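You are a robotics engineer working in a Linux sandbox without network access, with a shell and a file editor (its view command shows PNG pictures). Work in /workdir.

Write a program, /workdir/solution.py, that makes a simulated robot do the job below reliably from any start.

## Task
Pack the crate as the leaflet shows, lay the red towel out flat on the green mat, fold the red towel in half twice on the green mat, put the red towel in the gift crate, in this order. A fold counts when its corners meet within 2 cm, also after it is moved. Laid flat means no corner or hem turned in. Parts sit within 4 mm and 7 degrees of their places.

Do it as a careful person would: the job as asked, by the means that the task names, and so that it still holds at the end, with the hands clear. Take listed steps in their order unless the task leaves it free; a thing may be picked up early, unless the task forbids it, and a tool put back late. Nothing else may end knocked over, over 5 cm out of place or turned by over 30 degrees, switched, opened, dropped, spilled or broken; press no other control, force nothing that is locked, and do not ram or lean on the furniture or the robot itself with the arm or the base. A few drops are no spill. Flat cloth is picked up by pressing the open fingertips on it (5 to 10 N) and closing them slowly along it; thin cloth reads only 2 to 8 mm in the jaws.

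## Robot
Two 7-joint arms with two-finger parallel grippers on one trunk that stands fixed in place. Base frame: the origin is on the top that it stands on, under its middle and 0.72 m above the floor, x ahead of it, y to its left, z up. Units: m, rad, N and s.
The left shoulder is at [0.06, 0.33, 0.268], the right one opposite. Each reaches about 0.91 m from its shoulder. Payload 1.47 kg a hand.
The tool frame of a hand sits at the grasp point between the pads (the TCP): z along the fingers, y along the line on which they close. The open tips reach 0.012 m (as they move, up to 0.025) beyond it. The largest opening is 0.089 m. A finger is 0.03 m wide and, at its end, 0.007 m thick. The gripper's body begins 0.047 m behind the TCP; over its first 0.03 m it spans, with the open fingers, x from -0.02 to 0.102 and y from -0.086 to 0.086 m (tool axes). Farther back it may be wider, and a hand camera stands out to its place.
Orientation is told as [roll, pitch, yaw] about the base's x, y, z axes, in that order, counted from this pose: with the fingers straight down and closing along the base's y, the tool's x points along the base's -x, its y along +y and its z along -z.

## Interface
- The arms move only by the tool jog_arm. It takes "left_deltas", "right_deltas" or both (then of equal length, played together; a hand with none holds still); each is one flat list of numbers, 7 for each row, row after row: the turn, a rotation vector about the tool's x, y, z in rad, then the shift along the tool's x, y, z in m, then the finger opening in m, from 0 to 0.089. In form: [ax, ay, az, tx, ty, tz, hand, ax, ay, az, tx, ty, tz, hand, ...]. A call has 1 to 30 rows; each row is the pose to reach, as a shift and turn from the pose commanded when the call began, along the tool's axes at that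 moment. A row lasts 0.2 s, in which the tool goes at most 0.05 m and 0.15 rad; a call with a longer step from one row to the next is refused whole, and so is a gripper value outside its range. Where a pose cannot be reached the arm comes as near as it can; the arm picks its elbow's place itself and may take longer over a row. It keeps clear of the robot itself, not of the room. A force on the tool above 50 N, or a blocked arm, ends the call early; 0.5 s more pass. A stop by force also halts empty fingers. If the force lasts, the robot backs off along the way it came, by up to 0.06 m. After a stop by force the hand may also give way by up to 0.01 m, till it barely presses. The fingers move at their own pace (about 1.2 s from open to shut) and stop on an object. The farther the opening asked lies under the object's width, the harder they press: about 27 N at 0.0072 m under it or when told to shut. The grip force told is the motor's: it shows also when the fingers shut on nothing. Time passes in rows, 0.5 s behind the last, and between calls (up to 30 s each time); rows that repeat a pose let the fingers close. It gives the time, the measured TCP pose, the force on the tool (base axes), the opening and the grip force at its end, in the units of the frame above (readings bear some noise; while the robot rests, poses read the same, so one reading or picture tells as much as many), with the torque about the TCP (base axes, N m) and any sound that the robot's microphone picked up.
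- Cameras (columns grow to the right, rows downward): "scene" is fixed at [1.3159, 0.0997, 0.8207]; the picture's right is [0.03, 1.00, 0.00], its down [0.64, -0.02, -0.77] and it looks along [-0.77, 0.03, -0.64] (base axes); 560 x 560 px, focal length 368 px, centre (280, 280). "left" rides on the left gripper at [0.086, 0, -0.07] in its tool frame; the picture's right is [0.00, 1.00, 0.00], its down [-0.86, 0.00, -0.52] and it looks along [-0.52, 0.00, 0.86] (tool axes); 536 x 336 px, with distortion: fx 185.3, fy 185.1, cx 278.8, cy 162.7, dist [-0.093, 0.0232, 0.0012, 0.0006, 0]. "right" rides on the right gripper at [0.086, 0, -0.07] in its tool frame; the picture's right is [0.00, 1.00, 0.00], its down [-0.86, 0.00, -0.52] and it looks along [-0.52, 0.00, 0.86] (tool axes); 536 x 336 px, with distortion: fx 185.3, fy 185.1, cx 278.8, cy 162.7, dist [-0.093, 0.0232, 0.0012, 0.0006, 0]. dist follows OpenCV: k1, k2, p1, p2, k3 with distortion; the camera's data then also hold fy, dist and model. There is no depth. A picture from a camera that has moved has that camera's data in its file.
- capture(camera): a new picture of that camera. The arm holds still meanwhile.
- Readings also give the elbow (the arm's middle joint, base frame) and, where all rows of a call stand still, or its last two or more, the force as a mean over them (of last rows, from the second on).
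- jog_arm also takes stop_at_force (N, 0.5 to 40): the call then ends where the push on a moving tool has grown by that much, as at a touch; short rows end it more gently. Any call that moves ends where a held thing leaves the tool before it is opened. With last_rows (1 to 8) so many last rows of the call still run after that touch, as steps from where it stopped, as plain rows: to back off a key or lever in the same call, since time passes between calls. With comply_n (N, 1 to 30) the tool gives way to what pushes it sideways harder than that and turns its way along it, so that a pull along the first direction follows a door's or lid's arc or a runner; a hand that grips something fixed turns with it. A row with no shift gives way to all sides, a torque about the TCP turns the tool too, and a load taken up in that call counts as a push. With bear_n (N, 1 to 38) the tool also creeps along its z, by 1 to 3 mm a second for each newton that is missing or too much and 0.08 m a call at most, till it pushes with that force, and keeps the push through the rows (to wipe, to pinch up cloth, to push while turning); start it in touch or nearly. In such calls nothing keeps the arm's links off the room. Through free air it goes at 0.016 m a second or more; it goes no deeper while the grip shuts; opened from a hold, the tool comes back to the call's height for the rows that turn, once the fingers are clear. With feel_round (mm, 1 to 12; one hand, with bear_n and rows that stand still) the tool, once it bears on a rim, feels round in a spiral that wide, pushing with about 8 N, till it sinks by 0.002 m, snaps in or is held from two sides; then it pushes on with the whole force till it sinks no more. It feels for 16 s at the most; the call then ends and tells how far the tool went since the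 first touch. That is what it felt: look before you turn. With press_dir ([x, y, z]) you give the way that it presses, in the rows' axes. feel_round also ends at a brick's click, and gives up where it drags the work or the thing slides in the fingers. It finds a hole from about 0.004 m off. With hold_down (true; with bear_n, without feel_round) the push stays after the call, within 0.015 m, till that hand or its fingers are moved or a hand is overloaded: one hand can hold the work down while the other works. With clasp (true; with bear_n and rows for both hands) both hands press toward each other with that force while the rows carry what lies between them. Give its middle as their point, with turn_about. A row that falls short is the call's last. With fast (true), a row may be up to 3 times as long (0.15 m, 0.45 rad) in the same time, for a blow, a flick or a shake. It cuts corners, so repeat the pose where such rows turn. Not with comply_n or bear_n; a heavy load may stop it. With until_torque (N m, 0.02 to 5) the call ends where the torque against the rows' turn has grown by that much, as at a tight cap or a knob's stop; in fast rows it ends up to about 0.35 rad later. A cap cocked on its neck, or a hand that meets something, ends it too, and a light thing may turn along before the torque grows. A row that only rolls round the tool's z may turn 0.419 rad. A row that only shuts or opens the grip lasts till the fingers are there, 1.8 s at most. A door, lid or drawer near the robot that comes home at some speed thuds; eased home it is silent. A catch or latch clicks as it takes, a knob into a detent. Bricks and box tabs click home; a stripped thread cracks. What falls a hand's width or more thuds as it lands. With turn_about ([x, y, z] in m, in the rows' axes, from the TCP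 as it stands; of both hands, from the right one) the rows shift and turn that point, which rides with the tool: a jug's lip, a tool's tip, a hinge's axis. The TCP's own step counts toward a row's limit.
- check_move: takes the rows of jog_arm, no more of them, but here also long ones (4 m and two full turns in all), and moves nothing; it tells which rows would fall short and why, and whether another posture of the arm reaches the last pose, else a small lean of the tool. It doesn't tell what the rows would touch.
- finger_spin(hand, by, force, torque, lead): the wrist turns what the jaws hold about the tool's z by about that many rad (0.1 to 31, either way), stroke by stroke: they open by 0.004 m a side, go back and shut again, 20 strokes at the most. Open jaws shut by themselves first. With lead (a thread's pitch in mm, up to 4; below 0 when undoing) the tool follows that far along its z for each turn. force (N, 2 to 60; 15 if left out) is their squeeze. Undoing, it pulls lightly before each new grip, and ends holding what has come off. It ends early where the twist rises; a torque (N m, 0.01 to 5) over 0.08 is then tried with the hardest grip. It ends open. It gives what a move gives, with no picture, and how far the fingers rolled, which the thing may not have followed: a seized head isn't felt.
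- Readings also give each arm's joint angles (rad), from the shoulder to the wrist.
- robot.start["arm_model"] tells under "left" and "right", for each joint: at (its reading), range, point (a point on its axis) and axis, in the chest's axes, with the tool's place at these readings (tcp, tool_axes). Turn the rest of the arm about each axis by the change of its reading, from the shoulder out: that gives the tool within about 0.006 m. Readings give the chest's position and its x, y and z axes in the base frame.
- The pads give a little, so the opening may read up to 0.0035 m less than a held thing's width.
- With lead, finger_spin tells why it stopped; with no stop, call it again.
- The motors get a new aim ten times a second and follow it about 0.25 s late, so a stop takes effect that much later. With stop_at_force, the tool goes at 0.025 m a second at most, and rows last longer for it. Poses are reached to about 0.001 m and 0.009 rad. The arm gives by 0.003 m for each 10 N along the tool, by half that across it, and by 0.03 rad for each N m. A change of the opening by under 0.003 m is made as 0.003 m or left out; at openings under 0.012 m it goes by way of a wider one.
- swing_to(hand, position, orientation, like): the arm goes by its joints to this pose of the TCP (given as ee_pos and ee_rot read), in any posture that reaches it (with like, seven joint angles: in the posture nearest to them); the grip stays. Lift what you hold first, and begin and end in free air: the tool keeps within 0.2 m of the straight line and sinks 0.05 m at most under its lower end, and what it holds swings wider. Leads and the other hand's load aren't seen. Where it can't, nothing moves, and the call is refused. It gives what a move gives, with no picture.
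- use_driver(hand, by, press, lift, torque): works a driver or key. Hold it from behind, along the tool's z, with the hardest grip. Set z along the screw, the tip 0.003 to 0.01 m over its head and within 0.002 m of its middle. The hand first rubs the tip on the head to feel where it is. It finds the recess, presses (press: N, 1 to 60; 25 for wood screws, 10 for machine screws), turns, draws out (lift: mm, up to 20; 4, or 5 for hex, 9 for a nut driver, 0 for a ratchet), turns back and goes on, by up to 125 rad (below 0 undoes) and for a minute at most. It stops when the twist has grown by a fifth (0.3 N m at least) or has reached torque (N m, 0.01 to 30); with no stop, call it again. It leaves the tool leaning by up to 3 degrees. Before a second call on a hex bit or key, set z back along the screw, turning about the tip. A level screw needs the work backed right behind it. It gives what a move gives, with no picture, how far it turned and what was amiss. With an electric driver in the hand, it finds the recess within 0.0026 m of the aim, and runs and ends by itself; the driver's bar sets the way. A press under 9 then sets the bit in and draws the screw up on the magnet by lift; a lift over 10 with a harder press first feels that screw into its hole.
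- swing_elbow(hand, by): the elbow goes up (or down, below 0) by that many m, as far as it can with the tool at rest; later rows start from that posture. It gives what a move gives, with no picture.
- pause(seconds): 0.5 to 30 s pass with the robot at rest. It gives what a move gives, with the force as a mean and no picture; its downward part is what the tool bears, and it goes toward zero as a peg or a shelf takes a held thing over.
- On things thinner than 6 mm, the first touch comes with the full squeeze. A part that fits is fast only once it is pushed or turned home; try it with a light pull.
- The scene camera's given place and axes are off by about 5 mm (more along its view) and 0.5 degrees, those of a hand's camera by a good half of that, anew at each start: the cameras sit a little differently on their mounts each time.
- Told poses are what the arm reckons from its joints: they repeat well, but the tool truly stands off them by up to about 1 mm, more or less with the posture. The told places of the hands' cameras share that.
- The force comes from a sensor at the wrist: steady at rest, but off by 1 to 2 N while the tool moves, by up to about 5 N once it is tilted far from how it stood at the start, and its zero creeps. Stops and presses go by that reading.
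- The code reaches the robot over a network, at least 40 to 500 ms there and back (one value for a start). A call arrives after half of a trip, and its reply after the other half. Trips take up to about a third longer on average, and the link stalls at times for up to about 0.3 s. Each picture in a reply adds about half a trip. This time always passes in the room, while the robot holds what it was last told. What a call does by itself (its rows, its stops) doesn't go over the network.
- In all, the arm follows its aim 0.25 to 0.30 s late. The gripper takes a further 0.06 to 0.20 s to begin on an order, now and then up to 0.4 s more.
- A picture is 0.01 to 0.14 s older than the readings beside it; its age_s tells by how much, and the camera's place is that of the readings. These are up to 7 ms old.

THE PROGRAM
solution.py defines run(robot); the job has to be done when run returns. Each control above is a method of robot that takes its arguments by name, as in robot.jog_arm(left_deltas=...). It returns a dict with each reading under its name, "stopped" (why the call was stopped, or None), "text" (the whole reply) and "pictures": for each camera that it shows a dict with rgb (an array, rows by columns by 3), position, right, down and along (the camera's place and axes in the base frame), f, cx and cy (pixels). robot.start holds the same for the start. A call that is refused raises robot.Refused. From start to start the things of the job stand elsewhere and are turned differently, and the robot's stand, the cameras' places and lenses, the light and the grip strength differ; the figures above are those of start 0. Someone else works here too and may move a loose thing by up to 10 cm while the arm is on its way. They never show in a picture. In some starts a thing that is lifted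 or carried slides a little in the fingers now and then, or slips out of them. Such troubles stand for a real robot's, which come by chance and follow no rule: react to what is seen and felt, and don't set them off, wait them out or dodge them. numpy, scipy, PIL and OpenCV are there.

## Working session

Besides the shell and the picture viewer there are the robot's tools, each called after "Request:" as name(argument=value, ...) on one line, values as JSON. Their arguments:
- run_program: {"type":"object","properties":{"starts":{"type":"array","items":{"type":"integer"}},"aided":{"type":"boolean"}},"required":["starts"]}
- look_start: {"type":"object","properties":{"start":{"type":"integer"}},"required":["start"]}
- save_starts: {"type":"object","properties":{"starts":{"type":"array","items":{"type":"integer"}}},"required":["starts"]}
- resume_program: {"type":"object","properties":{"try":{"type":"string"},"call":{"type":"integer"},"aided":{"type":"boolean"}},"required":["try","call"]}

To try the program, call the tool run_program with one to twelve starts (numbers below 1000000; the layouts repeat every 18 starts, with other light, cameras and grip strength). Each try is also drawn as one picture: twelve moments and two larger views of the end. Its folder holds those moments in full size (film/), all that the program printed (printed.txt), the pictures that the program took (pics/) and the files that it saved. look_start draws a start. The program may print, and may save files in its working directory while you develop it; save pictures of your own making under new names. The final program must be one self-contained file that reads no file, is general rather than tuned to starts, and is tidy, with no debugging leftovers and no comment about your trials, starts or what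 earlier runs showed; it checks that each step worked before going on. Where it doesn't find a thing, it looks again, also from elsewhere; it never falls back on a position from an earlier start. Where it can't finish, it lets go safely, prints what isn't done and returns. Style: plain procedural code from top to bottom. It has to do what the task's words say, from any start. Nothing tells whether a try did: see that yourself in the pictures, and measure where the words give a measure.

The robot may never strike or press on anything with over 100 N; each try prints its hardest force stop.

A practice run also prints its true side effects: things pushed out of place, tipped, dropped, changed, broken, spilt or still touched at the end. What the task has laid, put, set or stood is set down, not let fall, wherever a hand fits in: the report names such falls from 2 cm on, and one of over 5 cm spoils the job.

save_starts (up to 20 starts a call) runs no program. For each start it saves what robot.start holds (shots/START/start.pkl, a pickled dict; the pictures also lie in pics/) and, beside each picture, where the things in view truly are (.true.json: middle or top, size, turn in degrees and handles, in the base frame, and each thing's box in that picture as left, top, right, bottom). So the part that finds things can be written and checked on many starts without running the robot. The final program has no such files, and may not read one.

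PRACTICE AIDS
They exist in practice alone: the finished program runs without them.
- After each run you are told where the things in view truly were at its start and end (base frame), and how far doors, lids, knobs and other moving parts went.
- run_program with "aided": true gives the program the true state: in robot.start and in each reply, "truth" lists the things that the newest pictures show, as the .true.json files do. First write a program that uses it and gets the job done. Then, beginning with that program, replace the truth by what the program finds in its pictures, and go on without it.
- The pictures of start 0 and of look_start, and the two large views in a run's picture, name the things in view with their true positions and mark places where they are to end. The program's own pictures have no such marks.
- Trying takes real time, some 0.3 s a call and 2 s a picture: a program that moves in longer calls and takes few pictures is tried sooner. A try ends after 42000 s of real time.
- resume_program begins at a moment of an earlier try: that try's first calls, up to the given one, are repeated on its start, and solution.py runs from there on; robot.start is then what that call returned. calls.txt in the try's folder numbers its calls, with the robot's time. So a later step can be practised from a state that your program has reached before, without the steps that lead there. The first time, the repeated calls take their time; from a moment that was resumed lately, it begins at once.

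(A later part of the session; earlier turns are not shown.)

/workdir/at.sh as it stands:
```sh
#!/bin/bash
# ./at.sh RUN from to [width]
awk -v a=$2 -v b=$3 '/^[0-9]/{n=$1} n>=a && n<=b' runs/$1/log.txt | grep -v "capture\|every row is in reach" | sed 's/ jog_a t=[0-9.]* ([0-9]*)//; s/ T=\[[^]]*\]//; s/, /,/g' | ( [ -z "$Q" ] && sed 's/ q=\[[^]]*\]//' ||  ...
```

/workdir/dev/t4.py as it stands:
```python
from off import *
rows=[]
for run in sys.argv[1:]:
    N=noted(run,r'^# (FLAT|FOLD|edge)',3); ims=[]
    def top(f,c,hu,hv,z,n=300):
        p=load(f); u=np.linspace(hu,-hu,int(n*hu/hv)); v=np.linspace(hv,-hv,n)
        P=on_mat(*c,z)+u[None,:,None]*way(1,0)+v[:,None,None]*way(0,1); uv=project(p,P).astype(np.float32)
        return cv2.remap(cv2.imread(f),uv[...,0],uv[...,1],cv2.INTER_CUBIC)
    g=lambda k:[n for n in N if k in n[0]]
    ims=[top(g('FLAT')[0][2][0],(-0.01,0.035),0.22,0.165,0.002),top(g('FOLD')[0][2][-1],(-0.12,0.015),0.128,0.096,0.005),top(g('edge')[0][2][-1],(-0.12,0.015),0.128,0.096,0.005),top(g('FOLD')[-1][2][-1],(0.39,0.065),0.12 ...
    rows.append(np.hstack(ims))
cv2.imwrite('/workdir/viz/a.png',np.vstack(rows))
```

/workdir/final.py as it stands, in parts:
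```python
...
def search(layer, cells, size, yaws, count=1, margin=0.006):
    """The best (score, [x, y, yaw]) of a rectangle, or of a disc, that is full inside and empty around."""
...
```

```bash
cd /workdir && ./at.sh 141_start1034 384 398 260; echo; ./at.sh 141_start1040 384 398 260; cd dev && python t4.py 141_start1034 141_start1035 141_start1036 141_start1040
```

```text
384 pause t=761.9 (1) l n=0 p=[0.3389,0.2734,0.2728] r=[0.0,0.199,-2.349] F=[0.3,0.4,0.5] w=0.0888 g=0.1 {'seconds': 1.0} 
384 pause t=761.9 (1) r n=0 p=[0.3795,-0.4145,0.3397] r=[-0.004,0.004,2.885] F=[-0.1,0.1,0.2] w=0.0276 g=0.0 {'seconds': 1.0} 
# map ('(-223,75,8) (-217,75,2) (-218,75,1) (-219,73,13)',0.26,0.019)
# FOLD (-119,19,0) [-0.0004 -0.0011] 1.0 [0.1379 0.1393 0.0045 0.0041] ('(-218,75,1) (1,1,2) (-6,0,8) (-1,-1,13)',12,0.019)
386 l n=5 p=[0.3023,0.3532,0.1219] r=[-0.002,0.096,-2.424] F=[0.6,0.0,0.4] w=0.0888 g=0.0  
# edge (-22,26,0) 0.02
388 l n=3 p=[0.3284,0.3669,0.0698] r=[0.0,-0.002,-2.426] F=[0.3,0.4,0.7] w=0.0276 g=0.1  
389 l n=7 p=[0.3288,0.367,0.0397] r=[0.0,-0.002,-2.426] F=[0.4,0.2,0.4] w=0.0276 g=0.0 {'stop_at_force': 3.0} 
390 l n=16 p=[0.329,0.3672,0.0338] r=[0.002,-0.002,-2.427] F=[0.2,0.3,2.1] w=0.0276 g=0.1 {'stop_at_force': 3.0} ["stopped in row 7 (left hand): the force on the tool changed by as much as was asked; the commanded pose now lies on the row's line,as far along a
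391 l n=9 p=[0.3341,0.3609,0.0332] r=[0.0,-0.002,-2.424] F=[-0.1,1.1,5.5] w=0.0123 g=0.1 {'bear_n': 6.5,'press_dir': [np.float64(-1.1102230246251567e-15),np.float64(-1.8449389060028654e-31),np.float64(1.0)]} 
392 l n=1 p=[0.3336,0.3611,0.037] r=[-0.002,-0.004,-2.424] F=[0.4,0.0,0.6] w=0.0123 g=0.0  
393 l n=1 p=[0.3338,0.3611,0.0371] r=[-0.002,-0.004,-2.424] F=[0.4,0.0,0.4] w=0.0012 g=1.9  
394 l n=1 p=[0.3338,0.3611,0.037] r=[-0.002,-0.004,-2.424] F=[0.3,0.1,0.4] w=0.0069 g=0.1  
395 l n=1 p=[0.3338,0.3611,0.0371] r=[-0.002,-0.004,-2.424] F=[0.5,0.0,0.6] w=0.0012 g=17.2  
396 l n=1 p=[0.3333,0.3612,0.0471] r=[-0.002,-0.002,-2.424] F=[0.4,0.2,0.4] w=0.0012 g=17.9  
# gathered left (-28,26,0) 0.0012 17.9
397 l n=1 p=[0.3333,0.3612,0.047] r=[-0.002,-0.004,-2.424] F=[0.5,0.2,0.4] w=0.03 g=0.0  
398 l n=3 p=[0.3331,0.3609,0.117] r=[-0.002,-0.002,-2.424] F=[0.3,0.3,0.6] w=0.03 g=0.0  

384 pause t=840.1 (1) l n=0 p=[0.3366,0.2711,0.2741] r=[0.0,0.201,-2.365] F=[-0.6,0.4,1.0] w=0.0888 g=0.0 {'seconds': 1.0} 
384 pause t=840.1 (1) r n=0 p=[0.3791,-0.4152,0.3396] r=[-0.002,0.002,2.887] F=[-0.6,-0.6,-0.2] w=0.0276 g=0.0 {'seconds': 1.0} 
# map ('(-227,75,5) (-219,72,2) (-218,77,1) (-222,76,13)',0.26,0.02)
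# FOLD (-122,17,0) [ 0.0018 -0.0005] 0.997 [0.1367 0.1405 0.0046 0.0038] ('(-218,77,1) (-1,-5,2) (-8,-1,5) (-4,-1,13)',13,0.02)
386 l n=5 p=[0.3015,0.3487,0.1208] r=[0.002,0.096,-2.41] F=[-0.5,0.7,1.0] w=0.0888 g=0.2  
# edge (-26,22,0) 0.02
388 l n=3 p=[0.3299,0.3607,0.07] r=[-0.002,0.0,-2.412] F=[-0.6,0.3,1.3] w=0.0281 g=0.1  
389 l n=7 p=[0.3296,0.3609,0.0397] r=[0.0,0.002,-2.412] F=[-0.5,0.5,1.3] w=0.0281 g=0.0 {'stop_at_force': 3.0} 
390 l n=16 p=[0.3297,0.3601,0.0323] r=[0.002,0.002,-2.412] F=[-0.1,0.3,2.6] w=0.0283 g=0.2 {'stop_at_force': 3.0} ["stopped in row 8 (left hand): the force on the tool changed by as much as was asked; the commanded pose now lies on the row's line,as far along 
391 l n=9 p=[0.3355,0.3549,0.0311] r=[0.003,0.0,-2.414] F=[-0.9,0.6,6.6] w=0.0127 g=0.0 {'bear_n': 6.5,'press_dir': [np.float64(-1.1102230246251567e-15),np.float64(-1.3815691156087307e-31),np.float64(1.0)]} 
392 l n=1 p=[0.3341,0.3546,0.0354] r=[0.002,-0.002,-2.412] F=[-0.7,0.4,1.1] w=0.0127 g=0.0  
393 l n=1 p=[0.3344,0.3547,0.0355] r=[0.002,-0.002,-2.412] F=[-0.6,0.5,1.2] w=0.0056 g=5.6  
394 l n=1 p=[0.3344,0.3547,0.0354] r=[0.002,-0.002,-2.412] F=[-0.7,0.5,1.1] w=0.0103 g=0.0  
395 l n=1 p=[0.3345,0.3547,0.0355] r=[0.0,-0.002,-2.412] F=[-0.7,0.4,1.3] w=0.0043 g=27.4  
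396 l n=1 p=[0.3345,0.3547,0.0454] r=[0.002,-0.002,-2.412] F=[-0.4,0.4,1.1] w=0.0043 g=28.0  
# gathered left (-32,22,0) 0.0043 28.0
397 l n=10 p=[0.2748,0.4774,0.0599] r=[0.096,-0.002,-2.354] F=[-0.5,0.2,1.0] w=0.0043 g=27.8  
# SEE 0.295 ('(-88,119,1) (-1,-5,2) (-8,-1,5) (-4,-1,14)',14,0.05) 0.0043
```

View /workdir/viz/a.png

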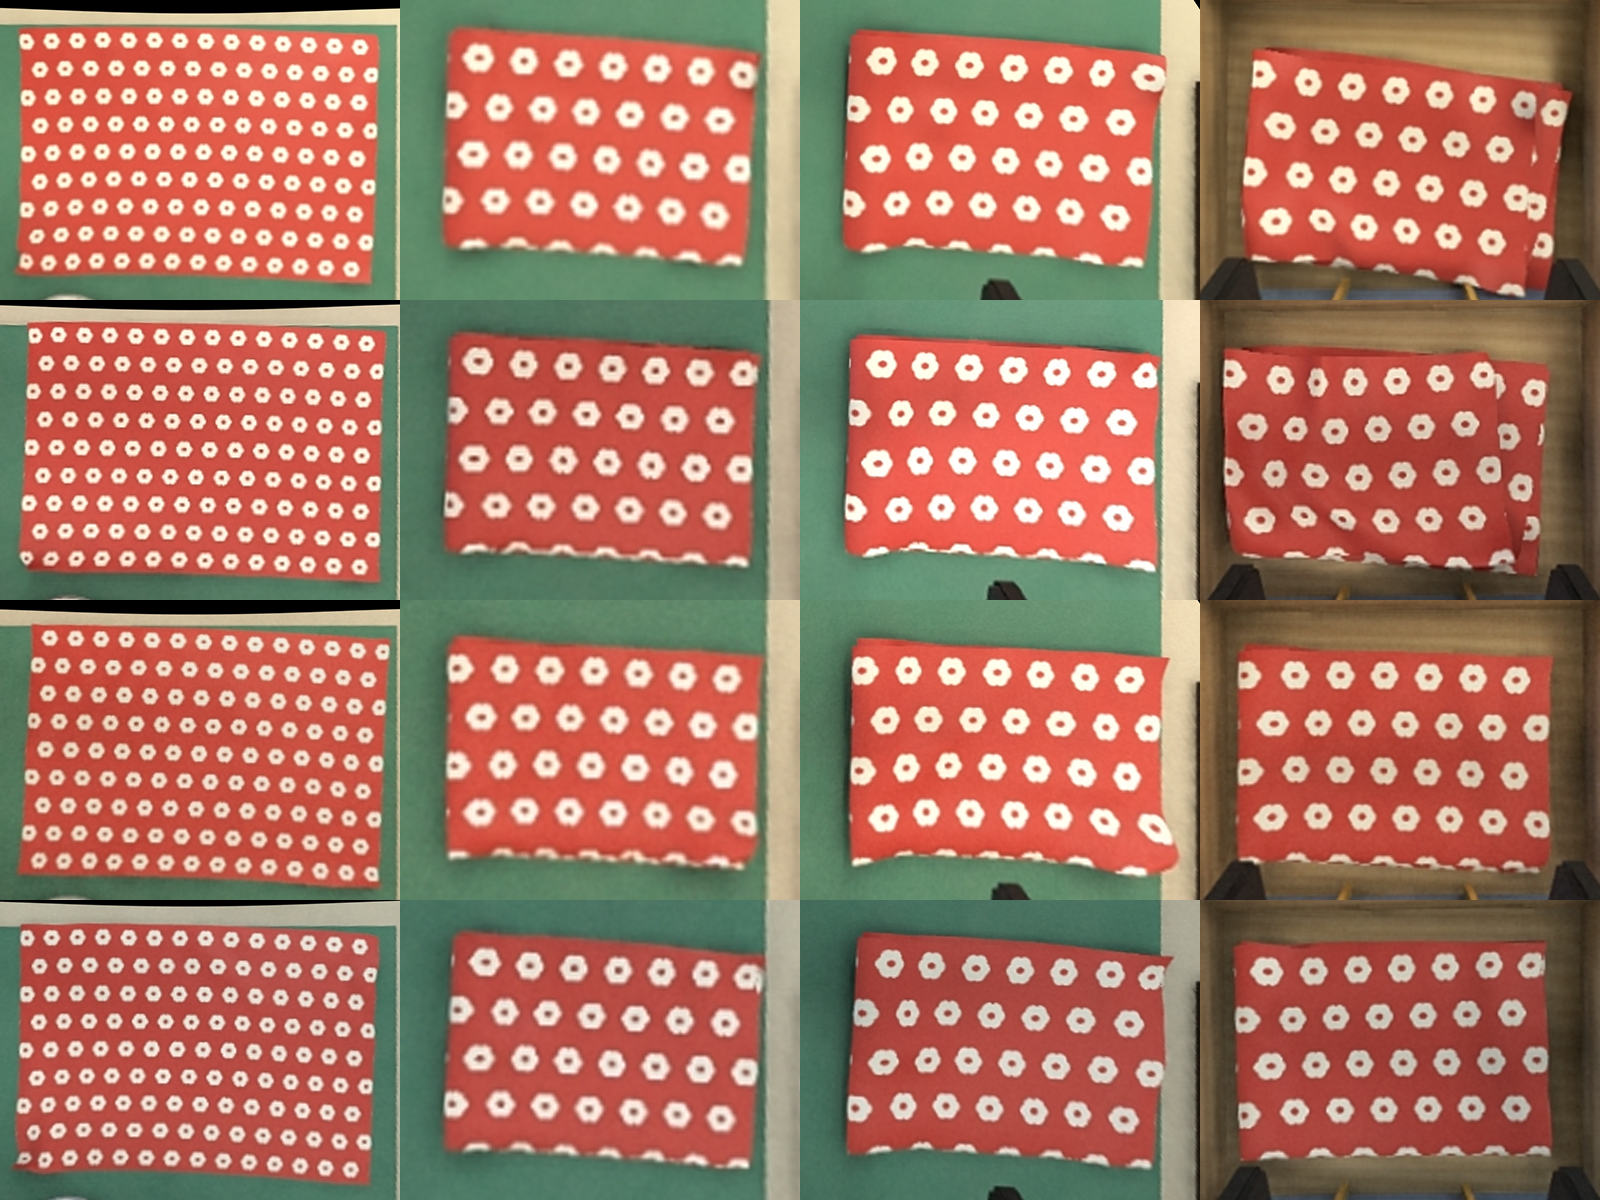

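```bash
cd /workdir && cat > dev/t21.py <<'E'
import glob,re,sys
for d in sorted(glob.glob('runs/*/log.txt')):
    L=open(d).read().split('\n'); out=[]; fold=None
    for i,l in enumerate(L):
        if l.startswith('# FOLD'): fold=l
        if l.startswith('# edge'):
            g=next((x for x in L[i:i+40] if x.startswith('# gathered')),'')
            zs=[re.search(r'p=\[[^,]*,[^,]*, ?([^\]]*)\]',x).group(1) for x in L[i:i+14] if 'bear_n' in x or ('stop_at_force' in x and 'stopped in' in x)]
            ex=re.search(r'\[\s*(\S+)',fold).group(1) if fold else ''
            rel=re.search(r"\('(.*)'",fold).group(1) if fold and "('" in fold else ''
            out.append(f"{l[7:]} ex{ex} -> {' '.join(g.split()[-2:])} z{zs[:2]} {rel if not out else ''}")
    if out: print(d.split('/')[1]); [print('   ',o) for o in out[:4]]
E
python dev/t21.py | cut -c1-150
```

```text
130_start201
    (-24,19,0) (-27,19,0) ex0.0017 -> 0.0048 27.9 z['0.0318', '0.0319'] (-225,78,6) (7,-4,3) (7,-1,1) (1,1,9)
131_start1010
    (-21,23,0) (-22,22,0) ex-0.0004 -> 0.0 18.5 z['0.0328', '0.0323'] 
    (-21,23,0) (-23,23,0) ex-0.0001 -> 0.0 20.7 z['0.032', '0.0322'] 
131_start1011
    (-23,24,0) (-27,24,0) ex0.0002 -> 0.0044 28.0 z['0.0322', '0.0312'] 
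131_start1014
    (-22,24,0) (-25,23,0) ex0.0039 -> 0.0043 19.7 z['0.0322', '0.032'] 
133_start1008
    (-21,24,0) (-22,24,0) 0.013 0.042 ex-0.0002 -> 0.0032 27.8 z['0.0307', '0.0317'] (-221,77,1) (1,-1,3) (-3,0,5) (1,1,13)
133_start1010
    (-20,25,0) (-21,25,0) 0.013 0.042 ex0.0003 -> 0.0122 20.9 z['0.0307', '0.0312'] (-219,76,1) (-3,-3,5) (-5,-1,7) (-1,2,12)
133_start1014
    (-21,21,0) (-23,21,0) 0.013 0.042 ex0.0031 -> 0.0121 17.3 z['0.031', '0.0317'] (-219,77,1) (5,-16,3) (4,4,17) (3,4,24)
133_start1016
    (-22,22,0) (-25,22,0) 0.013 0.042 ex0.0016 -> 0.0032 28.2 z['0.0305', '0.031'] (-219,76,1) (-1,-1,5) (1,-2,6) (-4,0,10)
133_start1017
    (-22,21,0) (-25,21,0) 0.008 0.03 ex0.0023 -> 0.0047 23.4 z['0.0317', '0.0315'] (-216,74,1) (-6,-1,1) (-6,-8,10) (-4,-1,17)
133_start1020
    (-21,24,0) (-24,23,0) 0.013 0.042 ex0.0008 -> 0.0116 23.6 z['0.0305', '0.0312'] (-217,76,1) (-1,-3,4) (-5,-9,5) (-6,-5,10)
140_start1022
    (-23,21,0) 0.02 ex0.0027 -> 0.0041 27.7 z['0.0321', '0.0315'] (-219,75,1) (-6,-4,2) (-2,2,6) (-4,5,8)
140_start1023
    (-24,20,0) 0.02 ex-0.0009 -> 0.0043 27.4 z['0.0323', '0.0313'] (-218,75,1) (-2,-2,5) (23,-2,4) (-1,1,16)
140_start1024
    (-22,24,0) 0.02 ex-0.0004 -> 0.0036 27.6 z['0.0335', '0.0324'] (-217,75,1) (-6,0,3) (-2,-11,4) (-4,-2,10)
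140_start1029
    (-23,24,0) 0.02 ex-0.001 -> 0.0033 28.4 z['0.0334', '0.0332'] (-217,74,1) (-4,1,3) (-3,-6,6) (-4,-2,17)
    (-23,24,0) 0.017 ex-0.001 -> 0.004 27.8 z['0.032', '0.031'] 
140_start1030
    (-26,19,0) 0.02 ex0.0015 -> 0.0045 27.8 z['0.0324', '0.0314'] (-217,77,1) (-2,-1,4) (-4,-4,5) (-8,-5,14)
141_start1034
    (-22,26,0) 0.02 ex-0.0004 -> 0.0012 17.9 z['0.0338', '0.0332'] (-218,75,1) (1,1,2) (-6,0,8) (-1,-1,13)
    (-21,26,0) 0.017 ex-0.001 -> 0.0009 22.8 z['0.0344', '0.0335'] 
    (-21,26,0) 0.023 ex-0.001 -> 0.0021 23.1 z['0.0318', '0.0318'] 
    (-27,29,0) 0.015 ex-0.0024 -> 0.0021 22.8 z['0.0319', '0.0315'] 
141_start1035
    (-23,22,0) 0.02 ex-0.0001 -> 0.0009 26.3 z['0.0335', '0.0326'] (-219,76,1) (0,0,3) (-5,-1,4) (4,3,5)
    (-23,22,0) 0.017 ex-0.0004 -> 0.0012 25.7 z['0.0339', '0.033'] 
    (-23,23,0) 0.023 ex-0.0022 -> 0.0021 25.8 z['0.0318', '0.0319'] 
    (-29,22,0) 0.015 ex-0.0047 -> 0.0021 26.3 z['0.032', '0.0312'] 
141_start1036
    (-25,18,0) 0.02 ex0.0026 -> 0.0044 28.0 z['0.0318', '0.0313'] (-214,74,1) (-4,-1,6) (-4,1,8) (-9,1,10)
141_start1039
    (-24,23,0) 0.02 ex-0.0026 -> 0.0008 28.3 z['0.0325', '0.032'] (-222,75,1) (2,1,2) (-8,-16,8) (11,5,16)
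    (-24,22,0) 0.017 ex-0.0024 -> 0.0008 27.8 z['0.0331', '0.0324'] 
    (-22,23,0) 0.023 ex-0.0025 -> 0.0019 28.1 z['0.0318', '0.0318'] 
    (-32,23,0) 0.015 ex-0.0055 -> 0.0019 21.6 z['0.0317', '0.0313'] 
141_start1040
    (-26,22,0) 0.02 ex0.0018 -> 0.0043 28.0 z['0.0323', '0.0311'] (-218,77,1) (-1,-5,2) (-8,-1,5) (-4,-1,13)
```

```bash
cd /workdir && cat src/d_pack.py
```

```text
# ---------------------------------------------------------------- looking round

BEARINGS = {"left": (-0.7, 2.2), "right": (-0.9, 1.2)}      # within which a hand looks out over the table


def look_along(hand, bearings):
    """Pictures from high up, leaning outward at these bearings from the hand's base."""
    pictures = []
    for bearing in np.clip(bearings, *BEARINGS[hand]):
        place = at_height(SHOULDER[hand] + 0.4 * along(bearing), SAFE_HEIGHT)
        travel(hand, place, tool_axes(bearing + np.pi, 0.6 * along(bearing)), SAFE_HEIGHT)
        pictures.append(look(hand))
    return pictures


def park(hand):
    bearing, distance = (1.31, 0.46) if hand == "left" else (-0.26, 0.33)
    place = at_height(SHOULDER[hand] + distance * along(bearing), SAFE_HEIGHT)
    if norm(aim(hand)[0] - place) > 0.01:
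        travel(hand, place, tool_axes(bearing + np.pi), SAFE_HEIGHT)


def stand_by(hand):
    """Waits beside the mat, past the leaflet, from where the hand can go down on a straight way."""
    bearing = bearing_of(hand, state["mat"]) + (0.4 if hand == "left" else -0.4)
    place = at_height(SHOULDER[hand] + 0.5 * along(bearing), SAFE_HEIGHT)
    travel(hand, place, tool_axes(bearing + np.pi), min(aim(hand)[0][2] + 0.1, SAFE_HEIGHT))


def views_round(hand, place, z):
    """Pictures of a place from its four sides, as far as the arm reaches them."""
    yaws = sorted(place[2] + np.pi / 2 * np.arange(4), key=lambda yaw: (yaw - bearing_of(hand, place)) % (2 * np.pi))
    pictures = []
    for yaw, eye_z, aside in zip(yaws, z + np.array([0.0, 0.03, -0.02, 0.01]), (0.05, -0.05, 0.05, -0.05)):
        view = viewpoint(at_height(place, eye_z) + aside * along(yaw + np.pi / 2), yaw, 0.35)
        if wrist_turn(hand, view[0], yaw) < 2.7 and can_reach(hand, *view):
            travel(hand, *view)
            pictures.append(look(hand))
    if not pictures:
        raise Trouble(f"the {hand} hand cannot look at the place")
    return pictures


def views_over(hand, place):
    """Pictures from right over a place, with the camera on four sides of it."""
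    bearing, distance, pictures = bearing_of(hand, place), distance_of(hand, place), []
    over = at_height(SHOULDER[hand] + np.clip(distance, 0.26, 0.63) * along(bearing), 0.16)
    lean = np.clip(3 * (distance - 0.63), 0, 0.4) * along(bearing)
    for aside in np.array([-2.2, -0.75, 0.75, 2.2]) * (1 if polar(hand, *aim(hand))[3] < np.pi else -1):
        travel(hand, over, tool_axes(bearing + np.pi + aside, lean), 0.0 if pictures else None, OPEN)
        pictures.append(look(hand))
    return pictures


def find(what, spot, pictures, hand="left", bearing=0.6):
    """Spots a thing in the pictures; till it shows, adds more of them from other places."""
    for asides in ([], [-0.35, 0.0, 0.35], [0.9, 0.55, -0.55, -0.9]):
        pictures += look_along(hand, bearing + np.array(asides))
        place = spot(pictures) if pictures else None
        if place is not None:
            return place
    raise Trouble(f"the {what} was not found")


def survey(start):
    """Looks over the table with both hands, finds the mat and the crate, and gives the pictures."""
    pictures = [prepared(start["pictures"][hand], hand) for hand in HANDS] + look_along("right", [0.35])
    park("right")
    pictures += look_along("left", [-0.52, 0.26, 1.05, 1.83])
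    mat = find("green mat", spot_mat, pictures)
    mat[2] += np.pi * (along(mat[2] - np.pi / 2)[:2] @ mat[:2] < 0)
    state["mat"] = mat
    pictures = balance_colours(pictures)
    measure_crate(find("crate", spot_crate, pictures), calibrate=True)
    state["mat"] = fit([picture for picture in pictures if picture["hand"] == "left"],
                       mat_outline(), "green", mat, (4, 2.5))[0]
    note("mat", state["mat"])
    return pictures


def measure_crate(guess, calibrate=False):
    """Finds which way round the crate stands; with calibrate also, on its edges, how the left camera sits."""
    outline = crate_outline()
    for z, least in ((0.25, 0.87), (0.28, 0.8)):
        pictures = views_round("left", guess, z)
        guesses = [shifted(guess, 0, y, yaw) for yaw in (0, np.pi) for y in (-0.012, 0, 0.012)]
        place = best_fit(pictures[:1], outline, "wood", guesses, (9, 5, 3, 2))[0]
        place = fit(pictures, outline, "wood", place, (9, 7))[0]
        place = fit(pictures, outline, "wood", place, (8, 6, 4), calibrate=calibrate)[0]
        place = best_fit(pictures, outline, "wood", [place, shifted(place, 0, 0, np.pi)], (2, 1.5))[0]
        place, share = fit(pictures, outline, "wood", place, (3, 2, 1.5), calibrate=calibrate)
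        note("crate", place, round(share, 2), state["mount"]["left"] * 1e3, len(pictures))
        if share > (least if calibrate else 0.5):
            state["crate"] = place
            return
        state["mount"]["left"] *= not calibrate
    raise Trouble("the crate could not be measured")


def follow_crate():
    """Measures the crate from where the left hand is; if it has been moved, finds it again from above."""
    picture = look("left")
    place, share = fit([picture], crate_outline(), "wood", state["crate"], (7, 5, 3, 2, 1.5))
    note("crate", place * 1e3, round(share, 2))
    if share > 0.5:
        state["crate"] = place
        return picture
    measure_crate(find("crate", spot_crate, [], bearing=bearing_of("left", state["crate"])))
    return None


def look_at_crate(view, height=None):
    """Goes to the pose that view gives for the crate as it stands, and measures the crate from there."""
    for _ in range(3):
        travel("left", *view(), height)
        if follow_crate():
            return
    raise Trouble("the crate was lost from sight")


def place_in_crate(name):
    return shifted(state["crate"], *PLACES[name])


# ---------------------------------------------------------------- holding parts

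GRIP_DEPTH = 0.002      # of the grasp point under a board's top edge
TIN_GRIP_DEPTH = 0.004


def holds_part(hand, width):
    return grip_force(hand) > 5 and abs(opening(hand) - width + 0.001) < 0.0028


def grip_part(hand, name, width):
    set_fingers(hand, max(width - 0.008, 0.0))
    if not holds_part(hand, width):
        raise Trouble(f"the fingers missed the {name}")


def release(hand, slack=0.009):
    """Opens the fingers so little that a board cannot fall over between them, and draws them back."""
    set_fingers(hand, min(opening(hand) + slack, OPEN))
    move(hand, aim(hand)[0] - 0.07 * aim(hand)[1][:, 2], step=2 * slack)


def leaning(yaw, lean):
    """Fingers down, tipped toward the camera's side, so that the hand's body stays high."""
    return tool_axes(yaw, -lean * along(yaw))


def upright_pose(hand, name, place, z, lean):
    """A pose over a place, square to it, with the lean that keeps a held part upright."""
    yaws = place[2] + np.pi * np.arange(0, 2, 0.5 if name in TINS else 1)
    for yaw in sorted(yaws, key=lambda yaw: wrist_turn(hand, place, yaw)):
        low = at_height(place, 0.06), leaning(yaw, lean)
        if not cramped(hand, *low) and can_reach(hand, *low):
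            return at_height(place, z), low[1]
    raise Trouble(f"the {hand} hand cannot set the {name} down there")


def stand(hand, name, place, floor, lean=0.0, height=None):
    """Lowers a held part onto a level top."""
    travel(hand, *upright_pose(hand, name, place, floor + SIZES[name][2] + 0.028, lean), height)
    descend(hand, floor + 0.025, 3.0, step=0.002)


def stand_aside(hand, name, lean=0.0):
    """Leaves a held part on the near edge of the mat, where both hands reach it; gives that place."""
    place = np.r_[on_mat(-0.12, -0.125)[:2], state["mat"][2] + (name not in DIVIDERS) * np.pi / 2]
    park(OTHER[hand])
    stand(hand, name, place, MAT_TOP, lean)
    release(hand, 0.0045 if name in BOARDS else 0.009)
    note("stood", part(name))
    return place


# ---------------------------------------------------------------- boards

PLAY = 0.00075          # of a board in its slot, to each side
NOTCH_LEVEL = 0.028     # of a short divider's foot where its notch meets the long divider


def refine_board(pictures, name, guess):
    guesses = [shifted(guess, x, 0) for x in (0, -0.01, 0.01)]
    outline = part_outline(name, state["feet"][name])
    place, share = best_fit(pictures, outline, PART_COLOURS[name], guesses, (7, 4, 2.5, 1.5))
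    note(name, place, round(share, 2))
    return place


def measure_boards(hand, rack):
    """Looks at the rack from close by. A short divider's yaw points to its notch."""
    pictures = views_round(hand, rack, 0.26)
    long = find("long divider", lambda views: spot_rack(views, (rack, 0.25)), pictures, hand, bearing_of(hand, rack))[1]
    long = refine_board(pictures, "long divider", long)
    if hand == "right":
        long = fit(pictures, part_outline("long divider", RACK_TOP), "blue", long, (6, 4, 2.5, 1.5), calibrate=True)[0]
        note("right mount", long, state["mount"][hand] * 1e3)
    shorts = [refine_board(pictures, "first short divider", place)
              for place in spot_boards(pictures, "first short divider", (rack, 0.25), [long[2]], 2)]
    if len(shorts) < 2:
        raise Trouble("the short dividers were not found")
    ends = [np.array([[at_height(shifted(place, x, 0), z) for z in (0.012, 0.018, 0.024)] for place in shorts])
            for x in (0.034, -0.034)]
    ahead, behind = (sum(sample(contrast(picture, "yellow"), project(picture, points)).sum() for picture in pictures)
                     for points in ends)
    note("notch", ahead, behind)
    shorts = [shifted(place, 0, 0, np.pi * (ahead > behind)) for place in shorts]
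    greeting = refine_board(pictures, "greeting board", shifted(np.mean(shorts, 0), 0.11, 0, np.pi / 2))
    state["places"].update(zip(BOARDS, (long, *shorts, greeting)))


def grip_pose(place, z, flip=0.0):
    return at_height(place, z), tool_axes(place[2] + flip)


def crosswise(hand, place):
    return min((np.pi / 2, -np.pi / 2), key=lambda side: wrist_turn(hand, place, place[2] + side))


def take_board(hand, name, goal):
    """Takes a board by its top edge; gives by how much the hand's yaw must differ from the goal's."""
    place, foot = state["places"][name], state["feet"][name]
    flips = [(a, b) for a in (0, np.pi) for b in (0, np.pi) if a == b or "short" not in name]
    flip, goal_flip = min(flips, key=lambda pair: max(wrist_turn(hand, spot, spot[2] + half_turn)
                                                      for spot, half_turn in zip((place, goal), pair)))
    top, pictures = foot + SIZES[name][2], []
    for side in (crosswise(hand, place), flip) if "long" in name else (flip,):      # its ends show from the side
        travel(hand, *grip_pose(place, top + 0.045, side), 0.0 if pictures else None, 0.025)
        pictures.append(look(hand))
    place, share = fit(pictures, part_outline(name, foot), edge_colour(name), place, (3, 2, 1.5))
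    note(name, place, round(share, 2))
    if share < 0.45:
        raise Trouble(f"the {name} is not where it was")
    move(hand, *grip_pose(place, top + 0.03, flip))
    if descend(hand, top - GRIP_DEPTH, 4.0):
        raise Trouble(f"the fingers met something at the {name}")
    grip_part(hand, name, BOARD_THICKNESS)
    return goal_flip


def passing(name, gaps, softness):
    """The chance of each end to pass, for a board that is off by (along, across, skew).

    A short divider's front end passes where its notch fits over the long divider.
    """
    def within(gap):
        return expit((PLAY - gap) / softness)

    ahead, across, skew = np.moveaxis(gaps, -1, 0)
    front = within(abs(ahead)) if "short" in name else within(ahead) * within(abs(across + skew))
    return np.stack([within(-ahead) * within(abs(across - skew)), front], -1)


def push_to(z, unloaded, yaw):
    """The force and torque on the left hand, in a board's axes, when it is sent a little under z; or None.

    A long board that rests on one end turns in the fingers before it bears much.
    """
    move("left", at_height(aim("left")[0], z - 0.0013), step=0.0015)
    push, torque = (wrench("left") - unloaded) @ turn(yaw * UP)
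    return (push, torque) if push[2] > (0.5 if abs(torque[1]) > 0.07 else 1.1) else None


def slide_in(name, flip, slots, belief):
    """Lowers a held board into the likeliest of the slots. Each end that catches tells where they are not.

    Gives up where the board catches at a height that shows it to have slid or tipped in the fingers.
    """
    _, length, height = BOARDS[name]
    place, foot = place_in_crate(name), height - GRIP_DEPTH
    chances = passing(name, slots[:, None] - slots, 0.0003)
    suits = chances[..., 0] * (chances[..., 1] + 0.5 * ("short" in name))
    z = aim("left")[0][2] - 0.003
    for _ in range(14):
        x, y, skew = slots[np.argmax(suits @ belief)]
        play({"left": [(at_height(aim("left")[0], z + 0.003), aim("left")[1]),
                       grip_pose(shifted(place, x, y, 2 * skew / length), z + 0.003, flip)]})
        unloaded = wrench("left")
        load = push_to(z, unloaded, place[2])
        if not load:
            descend("left", SEATS[name] + foot - 0.004, 1.8, step=0.0012)
            z = pose("left")[0][2]
            if z - foot < SEATS[name] + 0.011:
                note("IN", name, round(z - foot, 4), np.array([x, y, skew]) * 1e3)
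                return True
            load = push_to(z, unloaded, place[2])
        if not load:
            note("free", round(z - foot, 4))
            continue
        (tcp, axes), (push, torque) = pose("left"), load
        off = (tcp + foot * axes[:, 2] - at_height(place, 0)) @ turn(place[2] * UP)
        off[2] = wrap(yaw_and_lean(axes)[0] - place[2], np.pi) * length / 2
        note("foot", round(z - foot, 4), off * 1e3, round(push[2], 1), round(torque[1], 2))
        back, front = passing(name, off - slots, 0.00015).T
        contact = -(torque[1] + foot * push[0]) / push[2] / length
        if z - foot > RIM + (0.004 if "long" in name else 0.01):
            break
        if "short" not in name:
            belief *= (1 - 0.95 * back * (contact < 0.27)) * (1 - 0.95 * front * (contact > -0.27))
        elif abs(z - foot - NOTCH_LEVEL - 0.003) < 0.007:
            belief *= (0.05 + back) * (1 - 0.95 * front)
            continue
        elif z - foot > NOTCH_LEVEL:
            belief *= 1 - 0.95 * back
        if z - foot < RIM - 0.0035:
            break
    return False


def stands_in_place(name):
    """Looks at a board from over its edge and, while that leaves a doubt, from its sides."""
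    outline, place, over = part_outline(name, SEATS[name]), place_in_crate(name), aim("left")[0]
    for aside in (0.0, -0.05, 0.05):
        move("left", over + aside * along(place[2] + np.pi / 2))
        seen, share = fit([look("left")], outline[outline[:, 0, 2] > RIM], edge_colour(name), place)
        note("check", name, aside, (seen - place) * 1e3, round(share, 2), part(name))
        if share > 0.5 and norm((seen - place)[:2]) < 0.008:
< truncated lines 320-345 >
... {name} does not stand in its place")


# ---------------------------------------------------------------- tins

CLEAR_RIM = 0.62      # how clearly the rim of an upright tin's lid shows at least


def tin_grip(hand, name):
    """A yaw and lean that reach a tin and keep the open fingers off its neighbours."""
    place = at_height(state["places"][name], state["feet"][name] + TINS[name][1] - TIN_GRIP_DEPTH)
    others = [at_height(other, place[2]) for key, other in state["places"].items() if key != name]

    def cost(grip):
        tips = [place + side * 0.05 * along(grip[0] + np.pi / 2) for side in (-1, 1)]
        room = min([0.075] + [norm(tip - other) for tip in tips for other in others])
        return grip[1] + 0.1 * wrist_turn(hand, place, grip[0]) - 40 * room

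    grips = [(bearing_of(hand, place) + np.pi + aside, lean) for aside in np.radians(np.arange(-90, 91, 15))
             for lean in (0.0, 0.2, 0.4, 0.6) if distance_of(hand, place) < 0.7 + 0.27 * lean * np.cos(aside)]
    for yaw, lean in sorted(grips, key=cost)[:12]:
        if can_reach(hand, place, leaning(yaw, lean)):
            return yaw, lean
    raise Trouble(f"the {name} is out of reach")


def refine_tin(pictures, name, guess, foot):
    """Where a tin stands near a guess, by the rim of its lid, and how clearly that rim shows there."""
    spokes = np.array([along(angle) for angle in 2 * HALF_TURN])
    for reach, cell in ((0.036, 0.0015), (0.002, 0.00025)):
        middles = grid(guess, reach, cell).reshape(-1, 1, 3) + (foot + SIZES[name][2]) * UP
        shown, seen = 0.0, 2.0
        for picture in pictures:
            layers = np.dstack([picture["rgb"], picture["free"], coloured(picture, PART_COLOURS[name])])
            lid, inner, outer = (sample(layers, project(picture, middles + (TIN_WIDTH / 2 + gap) * spokes))
                                 for gap in (-0.004, -0.0012, 0.0012))
            step = np.linalg.norm(ndimage.uniform_filter1d((inner - outer)[..., :3], 5, axis=1, mode="wrap"), axis=-1)
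            shown = shown + (step / (step + 8) * outer[..., 3]).sum(1) * np.minimum(2 * lid[..., 4].mean(1), 1)
            seen = seen + outer[..., 3].sum(1)
        guess = middles[np.argmax(shown / seen), 0, :2]
    return guess, np.max(shown / seen)


def take_tin(hand, name):
    """Takes a tin near its top; gives the lean of the hand."""
    yaw, lean = tin_grip(hand, name)
    axes, place, foot = leaning(yaw, lean), state["places"][name], state["feet"][name]
    top = foot + SIZES[name][2]
    travel(hand, at_height(place, top) - 0.07 * axes[:, 2], axes, width=OPEN)
    place, share = refine_tin([look(hand)], name, place, foot)
    note(name, place, round(share, 2), round(yaw, 2), lean, part(name))
    if share < CLEAR_RIM:
        raise Trouble(f"the {name} is not where it was")
    grip = at_height(place, top - TIN_GRIP_DEPTH)
    move(hand, grip - 0.04 * axes[:, 2], width=0.075)
    if move(hand, grip, step=0.005, stop_at_force=3.0):
        if norm(pose(hand)[0] - grip) > 0.01:
            raise Trouble(f"the fingers met something at the {name}")
        rise(hand, aim(hand)[0][2] + 0.006)
    grip_part(hand, name, TIN_WIDTH)
    return lean


def leave_tin(name):
    set_fingers("left", TIN_WIDTH + 0.006)
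    move("left", at_height(aim("left")[0], FLOOR + SIZES[name][2] + 0.066), step=0.02)


def centre_tin(name, lean=0.0):
    """From over its cell, shifts a tin by its top till it stands in the middle."""
    for _ in range(4):
        picture = follow_crate() or look("left")
        goal = place_in_crate(name)
        seen, share = refine_tin([picture], name, goal, FLOOR)
        note("check", name, (seen - goal[:2]) * 1e3, round(share, 2), part(name))
        if share < CLEAR_RIM:
            break
        if norm(seen - goal[:2]) < 0.0028:
            return
        move("left", at_height(seen, FLOOR + SIZES[name][2] + 0.036), width=0.066)
        descend("left", DIVIDER_TOP + 0.025 + 0.015 * lean, 3.0, step=0.003)
        grip_part("left", name, TIN_WIDTH)
        move("left", at_height(goal, aim("left")[0][2] + 0.002), step=0.002)
        descend("left", aim("left")[0][2] - 0.004, 3.0, step=0.001)
        leave_tin(name)
    raise Trouble(f"the {name} does not stand in its place")


def put_tin(name, lean):
    z = FLOOR + SIZES[name][2] - TIN_GRIP_DEPTH
    look_at_crate(lambda: upright_pose("left", name, place_in_crate(name), z + 0.075, lean))
    move("left", at_height(place_in_crate(name), z + 0.068))
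    descend("left", z - 0.004, 3.0, step=0.003)
    note(name, "down", round(pose("left")[0][2] - z, 4))
    if pose("left")[0][2] > z + 0.025:
        raise Trouble(f"the {name} did not go into its cell")
    leave_tin(name)
    centre_tin(name, lean)


def check_tins():
    """Puts right a tin that was shifted while the later parts were packed."""
    def over(name):
        return grip_pose(place_in_crate(name), 0.145, crosswise("left", state["crate"]))

    follow_crate()
    travel("left", *over("candle tin"))
    picture = look("left")
    note("crate from there", fit([picture], crate_outline(), "wood", state["crate"], (7, 5, 3, 2, 1.5)), state["crate"])
    for name in TINS:
        seen, share = refine_tin([picture], name, place_in_crate(name), FLOOR)
        note("last check", name, (seen - place_in_crate(name)[:2]) * 1e3, round(share, 2), part(name))
        if share > CLEAR_RIM and norm(seen - place_in_crate(name)[:2]) > 0.0034:
            travel("left", *over(name), 0.0, TIN_WIDTH + 0.006)
            centre_tin(name)


# ---------------------------------------------------------------- a part that has been moved or has fallen

def hand_for(name, place):
    """The left hand packs; the right one fetches what is too far from it."""
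    too_far = distance_of("left", place) > max(0.8 if name in TINS else 0.69, distance_of("right", place))
    return "right" if too_far else "left"


def locate(name, last_seen):
    """Looks for a part round the place where it was last; gives its middle and its axes."""
    twins = [other for other in SIZES if other != name and PART_COLOURS[other] == PART_COLOURS[name]]
    around = last_seen
    for number in range(6):
        hand = hand_for(name, around)
        park(OTHER[hand])
        pictures = views_over(hand, around)
        for picture, twin in product(pictures, twins):
            picture["free"] &= ~pixels_of(picture, part_outline(twin, state["feet"][twin]), state["places"][twin])
        score, middle, axes = spot_pose(pictures, name, around, 0.3 if name in TINS else 0.16)
        note("located", middle, axes[2], part(name))
        if name in TINS:
            place, rim = refine_tin(pictures, name, middle, MAT_TOP)
            note("rim", place, round(rim, 2))
            if rim > CLEAR_RIM:
                return at_height(place, MAT_TOP + SIZES[name][2] / 2), np.eye(3)
        if score > 0.4 and norm((middle - around)[:2]) < 0.08:
            return middle, right_way_round(pictures, name, middle, axes)
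        around = middle if score > 0.3 and number % 2 == 0 else last_seen + 0.1 * along(2.1 * number)
    raise Trouble(f"the {name} was not found")


def in_frame(frame, place, axes):
    return frame[0] + frame[1] @ place, frame[1] @ axes


def grips_from_above(name, up):
    """The width to grip, and the grips in a part's own frame, when its axis up points upward.

    A board that lies flat is taken by its edges. A part that does not stand keeps its top free.
    """
    size, flat = SIZES[name], up[1] != 0
    across = np.eye(3)[1 if not flat else 2 if name in DIVIDERS else 0]
    depth = 0.0065 if flat else 0.04 if name in TINS and up[0] else 0.027
    asides = [(0.017 - size[2] / 2) * (1 - up[2]) * UP + x * up[2] * along(0)
              for x in ([0.0, 0.03, -0.03] if "long" in name else [0.0])]
    if across[2]:
        offsets = [0.022, 0.05, 0.085] if "long" in name else [0.022]
        asides = [side * x * along(0) for side in (1, -1) for x in offsets]
    back = size @ abs(up) / 2 - depth + tip_length(size @ across)
    return size @ across, [(aside + back * up, np.c_[np.cross(up, side * across), side * across, -up])
                           for aside in asides for side in (1, -1)]


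def meetings(giver, name, grip):
    """The poses of both hands, leaning toward each other, in which the other one takes a part by its top."""
    up = -grip[1][:, 2]
    aside = np.sign(grip[0][0]) * min(abs(grip[0][0]) - 0.047, 0) * abs(up[1])
    top = np.array([aside, 0, SIZES[name][2] / 2 - GRIP_DEPTH])
    for slant, yaw in product((0.0, 0.3, 0.6, 0.9), (0.0, np.pi)):
        toward = JOINT_SENSE[giver] * way(np.cos(slant), np.sin(slant))
        a, b = unit(UP - toward), unit(UP + toward)
        frame = on_mat(-0.08, 0, 0.15), np.c_[a, b, np.cross(a, b)] @ [up, UP, np.cross(up, UP)]
        if tool_axes(yaw)[:, 0] @ up < 0.5:
            yield [(giver, *in_frame(frame, *grip)), (OTHER[giver], *in_frame(frame, top, tool_axes(yaw)))]


def strain(hand, place, axes):
    """Grows as a pose takes the wrist toward its stop, or the arm toward the ends of its reach."""
    wrist = place - WRIST * axes[:, 2]
    turned, stretched = wrist_turn(hand, wrist, yaw_and_lean(axes)[0]), wrist_reach(hand, place, axes) - 0.45
    return (turned / 2.6) ** 6 + (stretched / 0.23) ** 6


def times_tried(place):
    return sum(norm((place - tried)[:2]) < 0.015 for tried in state["tried"])


def slide_clear(hand, middle):
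    """Draws a board that lies flat toward open ground, with the fingertips on it."""
    goals = at_height(shifted(state["crate"], 0, BAY_Y), 0), on_mat(-0.1, -0.1)
    goal = min(goals, key=lambda spot: norm(spot - middle))
    travel(hand, middle + 0.075 * UP, aim(hand)[1], aim(hand)[0][2] + 0.02)
    set_fingers(hand, 0.008)
    descend(hand, middle[2], 3.0, step=0.003)
    move(hand, aim(hand)[0] + 0.03 * unit(at_height(goal - middle, 0)), step=0.003, bear_n=3.0)


def pick_up(hand, name, frame):
    """Picks up a part that leans or lies; gives the hand that holds it by its top in the end."""
    index = np.argmax([*abs(frame[1][2, :2]), frame[1][2, 2]])
    width, grips = grips_from_above(name, np.sign(frame[1][2, index]) * np.eye(3)[index])
    plans = [[(hand, *in_frame(frame, *grip)), *meeting]
             for grip in grips for meeting in ([[]] if index == 2 else meetings(hand, name, grip))]
    plans.sort(key=lambda plan: sum(strain(*step) for step in plan) + 3 * times_tried(plan[0][1]))
    for idle in (hand, OTHER[hand]):
        park(idle)
    plan = next((plan for plan in plans[:10] if all(can_reach(*step) for step in plan)), None)
    if plan is None:
        raise Trouble(f"the {name} lies out of reach")
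    _, place, axes = plan[0]
    note("plan", index, [(mm(step[1]), round(strain(*step), 2)) for step in plan])
    state["tried"].append(place)
    growth = (tip_length(width) - tip_length(width + 0.014) + 0.0003) * axes[:, 2]
    travel(hand, place - 0.04 * axes[:, 2], axes, width=width + 0.014)
    move(hand, place + growth, step=0.002, stop_at_force=3.0)
    note("short by", (place + growth - pose(hand)[0]) @ axes[:, 2], part(name))
    if (place + growth - pose(hand)[0]) @ axes[:, 2] > (0.012, 0.006, 0.018)[index]:
        if index == 1:
            slide_clear(hand, frame[0])
        raise Trouble(f"the fingers met something at the {name}")
    move(hand, aim(hand)[0] - growth)
    grip_part(hand, name, width)
    return hand if index == 2 else hand_over(name, *plan[1:])


def hand_over(name, giving, taking):
    taker, place, axes = taking
    travel(*giving)
    stand_by(taker)
    travel(taker, place - 0.07 * axes[:, 2], axes, 0.0, SIZES[name][1] + 0.024)
    move(taker, place, step=0.005, stop_at_force=5.0)
    note("meeting", part(name), pose(taker)[0] - place)
    if norm(pose(taker)[0] - place) > 0.01:
        raise Trouble(f"the {name} could not be handed over")
    grip_part(taker, name, SIZES[name][1])
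    release(OTHER[taker])
    return taker


def free_hands(name):
    """Draws the hands back after a trouble, sets down what they hold, and tells where the part was last."""
    busy = sorted((hand for hand in HANDS if aim(hand)[0][2] < SAFE_HEIGHT - 0.05), key=lambda hand: aim(hand)[0][2])
    last_seen = aim(busy[0])[0] if busy else state["places"][name]
    holder = next((hand for hand in (*busy, *HANDS) if any(holds_part(hand, width) for width in SIZES[name])), None)
    for hand in busy:
        if hand != holder:
            release(hand)
    if holder is None:
        return last_seen
    lean = norm(yaw_and_lean(aim(holder)[1])[1])
    return stand_aside(holder, name, lean if name in TINS and lean < 0.7 else 0.0)


def find_standing(name, last_seen):
    """Finds a part anew and, if it does not stand upright, stands it up."""
    for _ in range(3):
        frame = middle, axes = locate(name, last_seen)
        state["places"][name] = np.r_[middle[:2], heading(axes[:, 0])]
        if axes[2, 2] > 0.996:
            state["feet"][name] = middle[2] - SIZES[name][2] / 2
            return
        last_seen = stand_aside(pick_up(hand_for(name, middle), name, frame), name)
    raise Trouble(f"the {name} could not be stood up")


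# ---------------------------------------------------------------- packing the crate

def pack_part(name):
    place, goal = state["places"][name], place_in_crate(name)
    if norm(np.r_[(place - goal)[:2], state["feet"][name] - SEATS[name]]) < 0.003:
        return
    if hand_for(name, place) == "right":
        park("left")
        if name in BOARDS:
            take_board("right", name, state["mat"])
        find_standing(name, stand_aside("right", name, take_tin("right", name) if name in TINS else 0.0))
    park("right")
    if name in BOARDS:
        put_board(name, take_board("left", name, goal))
    else:
        put_tin(name, take_tin("left", name))


def pack_with_retries(name, last_seen=None):
    for tries_left in range(9, -1, -1):
        try:
            if last_seen is not None:
                find_standing(name, last_seen)
            pack_part(name)
            break
        except Trouble as trouble:
            note("TROUBLE", trouble)
            last_seen = free_hands(name)
            if not tries_left:
                raise
            print("Once more:", trouble)
    state["places"][name], state["feet"][name] = place_in_crate(name), SEATS[name]
    state["tried"] = []


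def find_parts(pictures):
    rack = find("rack with the dividers", spot_rack, pictures)[0]
    state["feet"] = {name: RACK_TOP if name in BOARDS else 0.0 for name in PLACES}
    for tin in TINS:
        state["places"][tin] = find(tin, lambda views: spot_tin(views, tin, (rack, 0.33)), pictures)
        note("found", tin, state["places"][tin])
    measure_boards(hand_for("long divider", rack), rack)


def pack_crate(pictures):
    """Puts the parts into the crate in the leaflet's order."""
    find_parts(pictures)
    for name in PLACES:
        pack_with_retries(name)
    check_tins()
    state["places"] = {}
```

```bash
cd /workdir && ls runs | tail -40 | tr '\n' ' '; echo; cat runs/141_start1033/printed.txt | uniq -c | head -30; grep -n "above 50\|over 50\|stopped in" runs/141_start1033/log.txt | grep -v "as much as was asked" | cut -c1-330
```

```text
133_start1010 133_start1011 133_start1012 133_start1013 133_start1014 133_start1015 133_start1016 133_start1017 133_start1018 133_start1020 133_start1021 134_start1020 135_start1020 136_start1020 137_start1020 138_start1020 139_start1020 140_start1013 140_start1022 140_start1023 140_start1024 140_start1026 140_start1028 140_start1029 140_start1030 140_start1033 140_start1034 140_start1051 141_start1013 141_start1026 141_start1028 141_start1033 141_start1034 141_start1035 141_start1036 141_start1038 141_start1039 141_start1040 141_start1051 141_start1069 
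      1 Once more: the second short divider is not where it was
      1 Once more: the greeting board is not where it was
      1 Once more: stopped in row 7 (left hand): the force on the tool passed its limit at 56 N (the readings are from after the stop); the commanded pose is now the measured one
      1 Once more: stopped in row 5 (left hand): the force on the tool passed its limit at 73 N (the readings are from after the stop); the commanded pose is now the measured one
      1 Once more: stopped in row 5 (left hand): the force on the tool passed its limit at 67 N (the readings are from after the stop); the commanded pose is now the measured one
      4 Once more: the towel hangs in a bunch
      1 CRASH TimeoutError('practice time is up')
387:300 jog_a t=610.0 (2) l n=12 p=[0.4237, -0.1937, 0.1921] r=[-0.232, 0.019, 0.468] F=[-1.2, 1.8, 5.8] T=[0.01, 0.12, -0.18] w=0.0893 g=0.4 q=[0.8, 0.44, 0.18, 1.64, -0.03, 0.84, -1.7]  ['stops so far: 1, the hardest at 56 N', 'stopped in row 7 (left hand): the force on the tool passed its limit at 56 N (the readings are from 
388:# TROUBLE stopped in row 7 (left hand): the force on the tool passed its limit at 56 N (the readings are from after the stop); the commanded pose is now the measured one
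393:305 jog_a t=615.9 (2) l n=12 p=[0.4172, -0.1914, 0.183] r=[-0.094, 0.052, 0.299] F=[1.3, 0.5, 2.9] T=[0.04, 0.05, -0.02] w=0.0888 g=0.3 q=[0.78, 0.54, 0.22, 1.46, -0.04, 1.08, -1.86]  ['stops so far: 2, the hardest at 73 N', 'stopped in row 5 (left hand): the force on the tool passed its limit at 73 N (the readings are from 
394:# TROUBLE stopped in row 5 (left hand): the force on the tool passed its limit at 73 N (the readings are from after the stop); the commanded pose is now the measured one
399:310 jog_a t=621.4 (1) l n=12 p=[0.4152, -0.193, 0.1716] r=[-0.023, 0.044, 0.26] F=[-1.3, 0.6, 4.0] T=[-0.09, 0.07, -0.04] w=0.0883 g=0.0 q=[0.78, 0.61, 0.24, 1.37, -0.1, 1.16, -1.86]  ['stops so far: 3, the hardest at 73 N', 'stopped in row 5 (left hand): the force on the tool passed its limit at 67 N (the readings are from 
400:# TROUBLE stopped in row 5 (left hand): the force on the tool passed its limit at 67 N (the readings are from after the stop); the commanded pose is now the measured one
```

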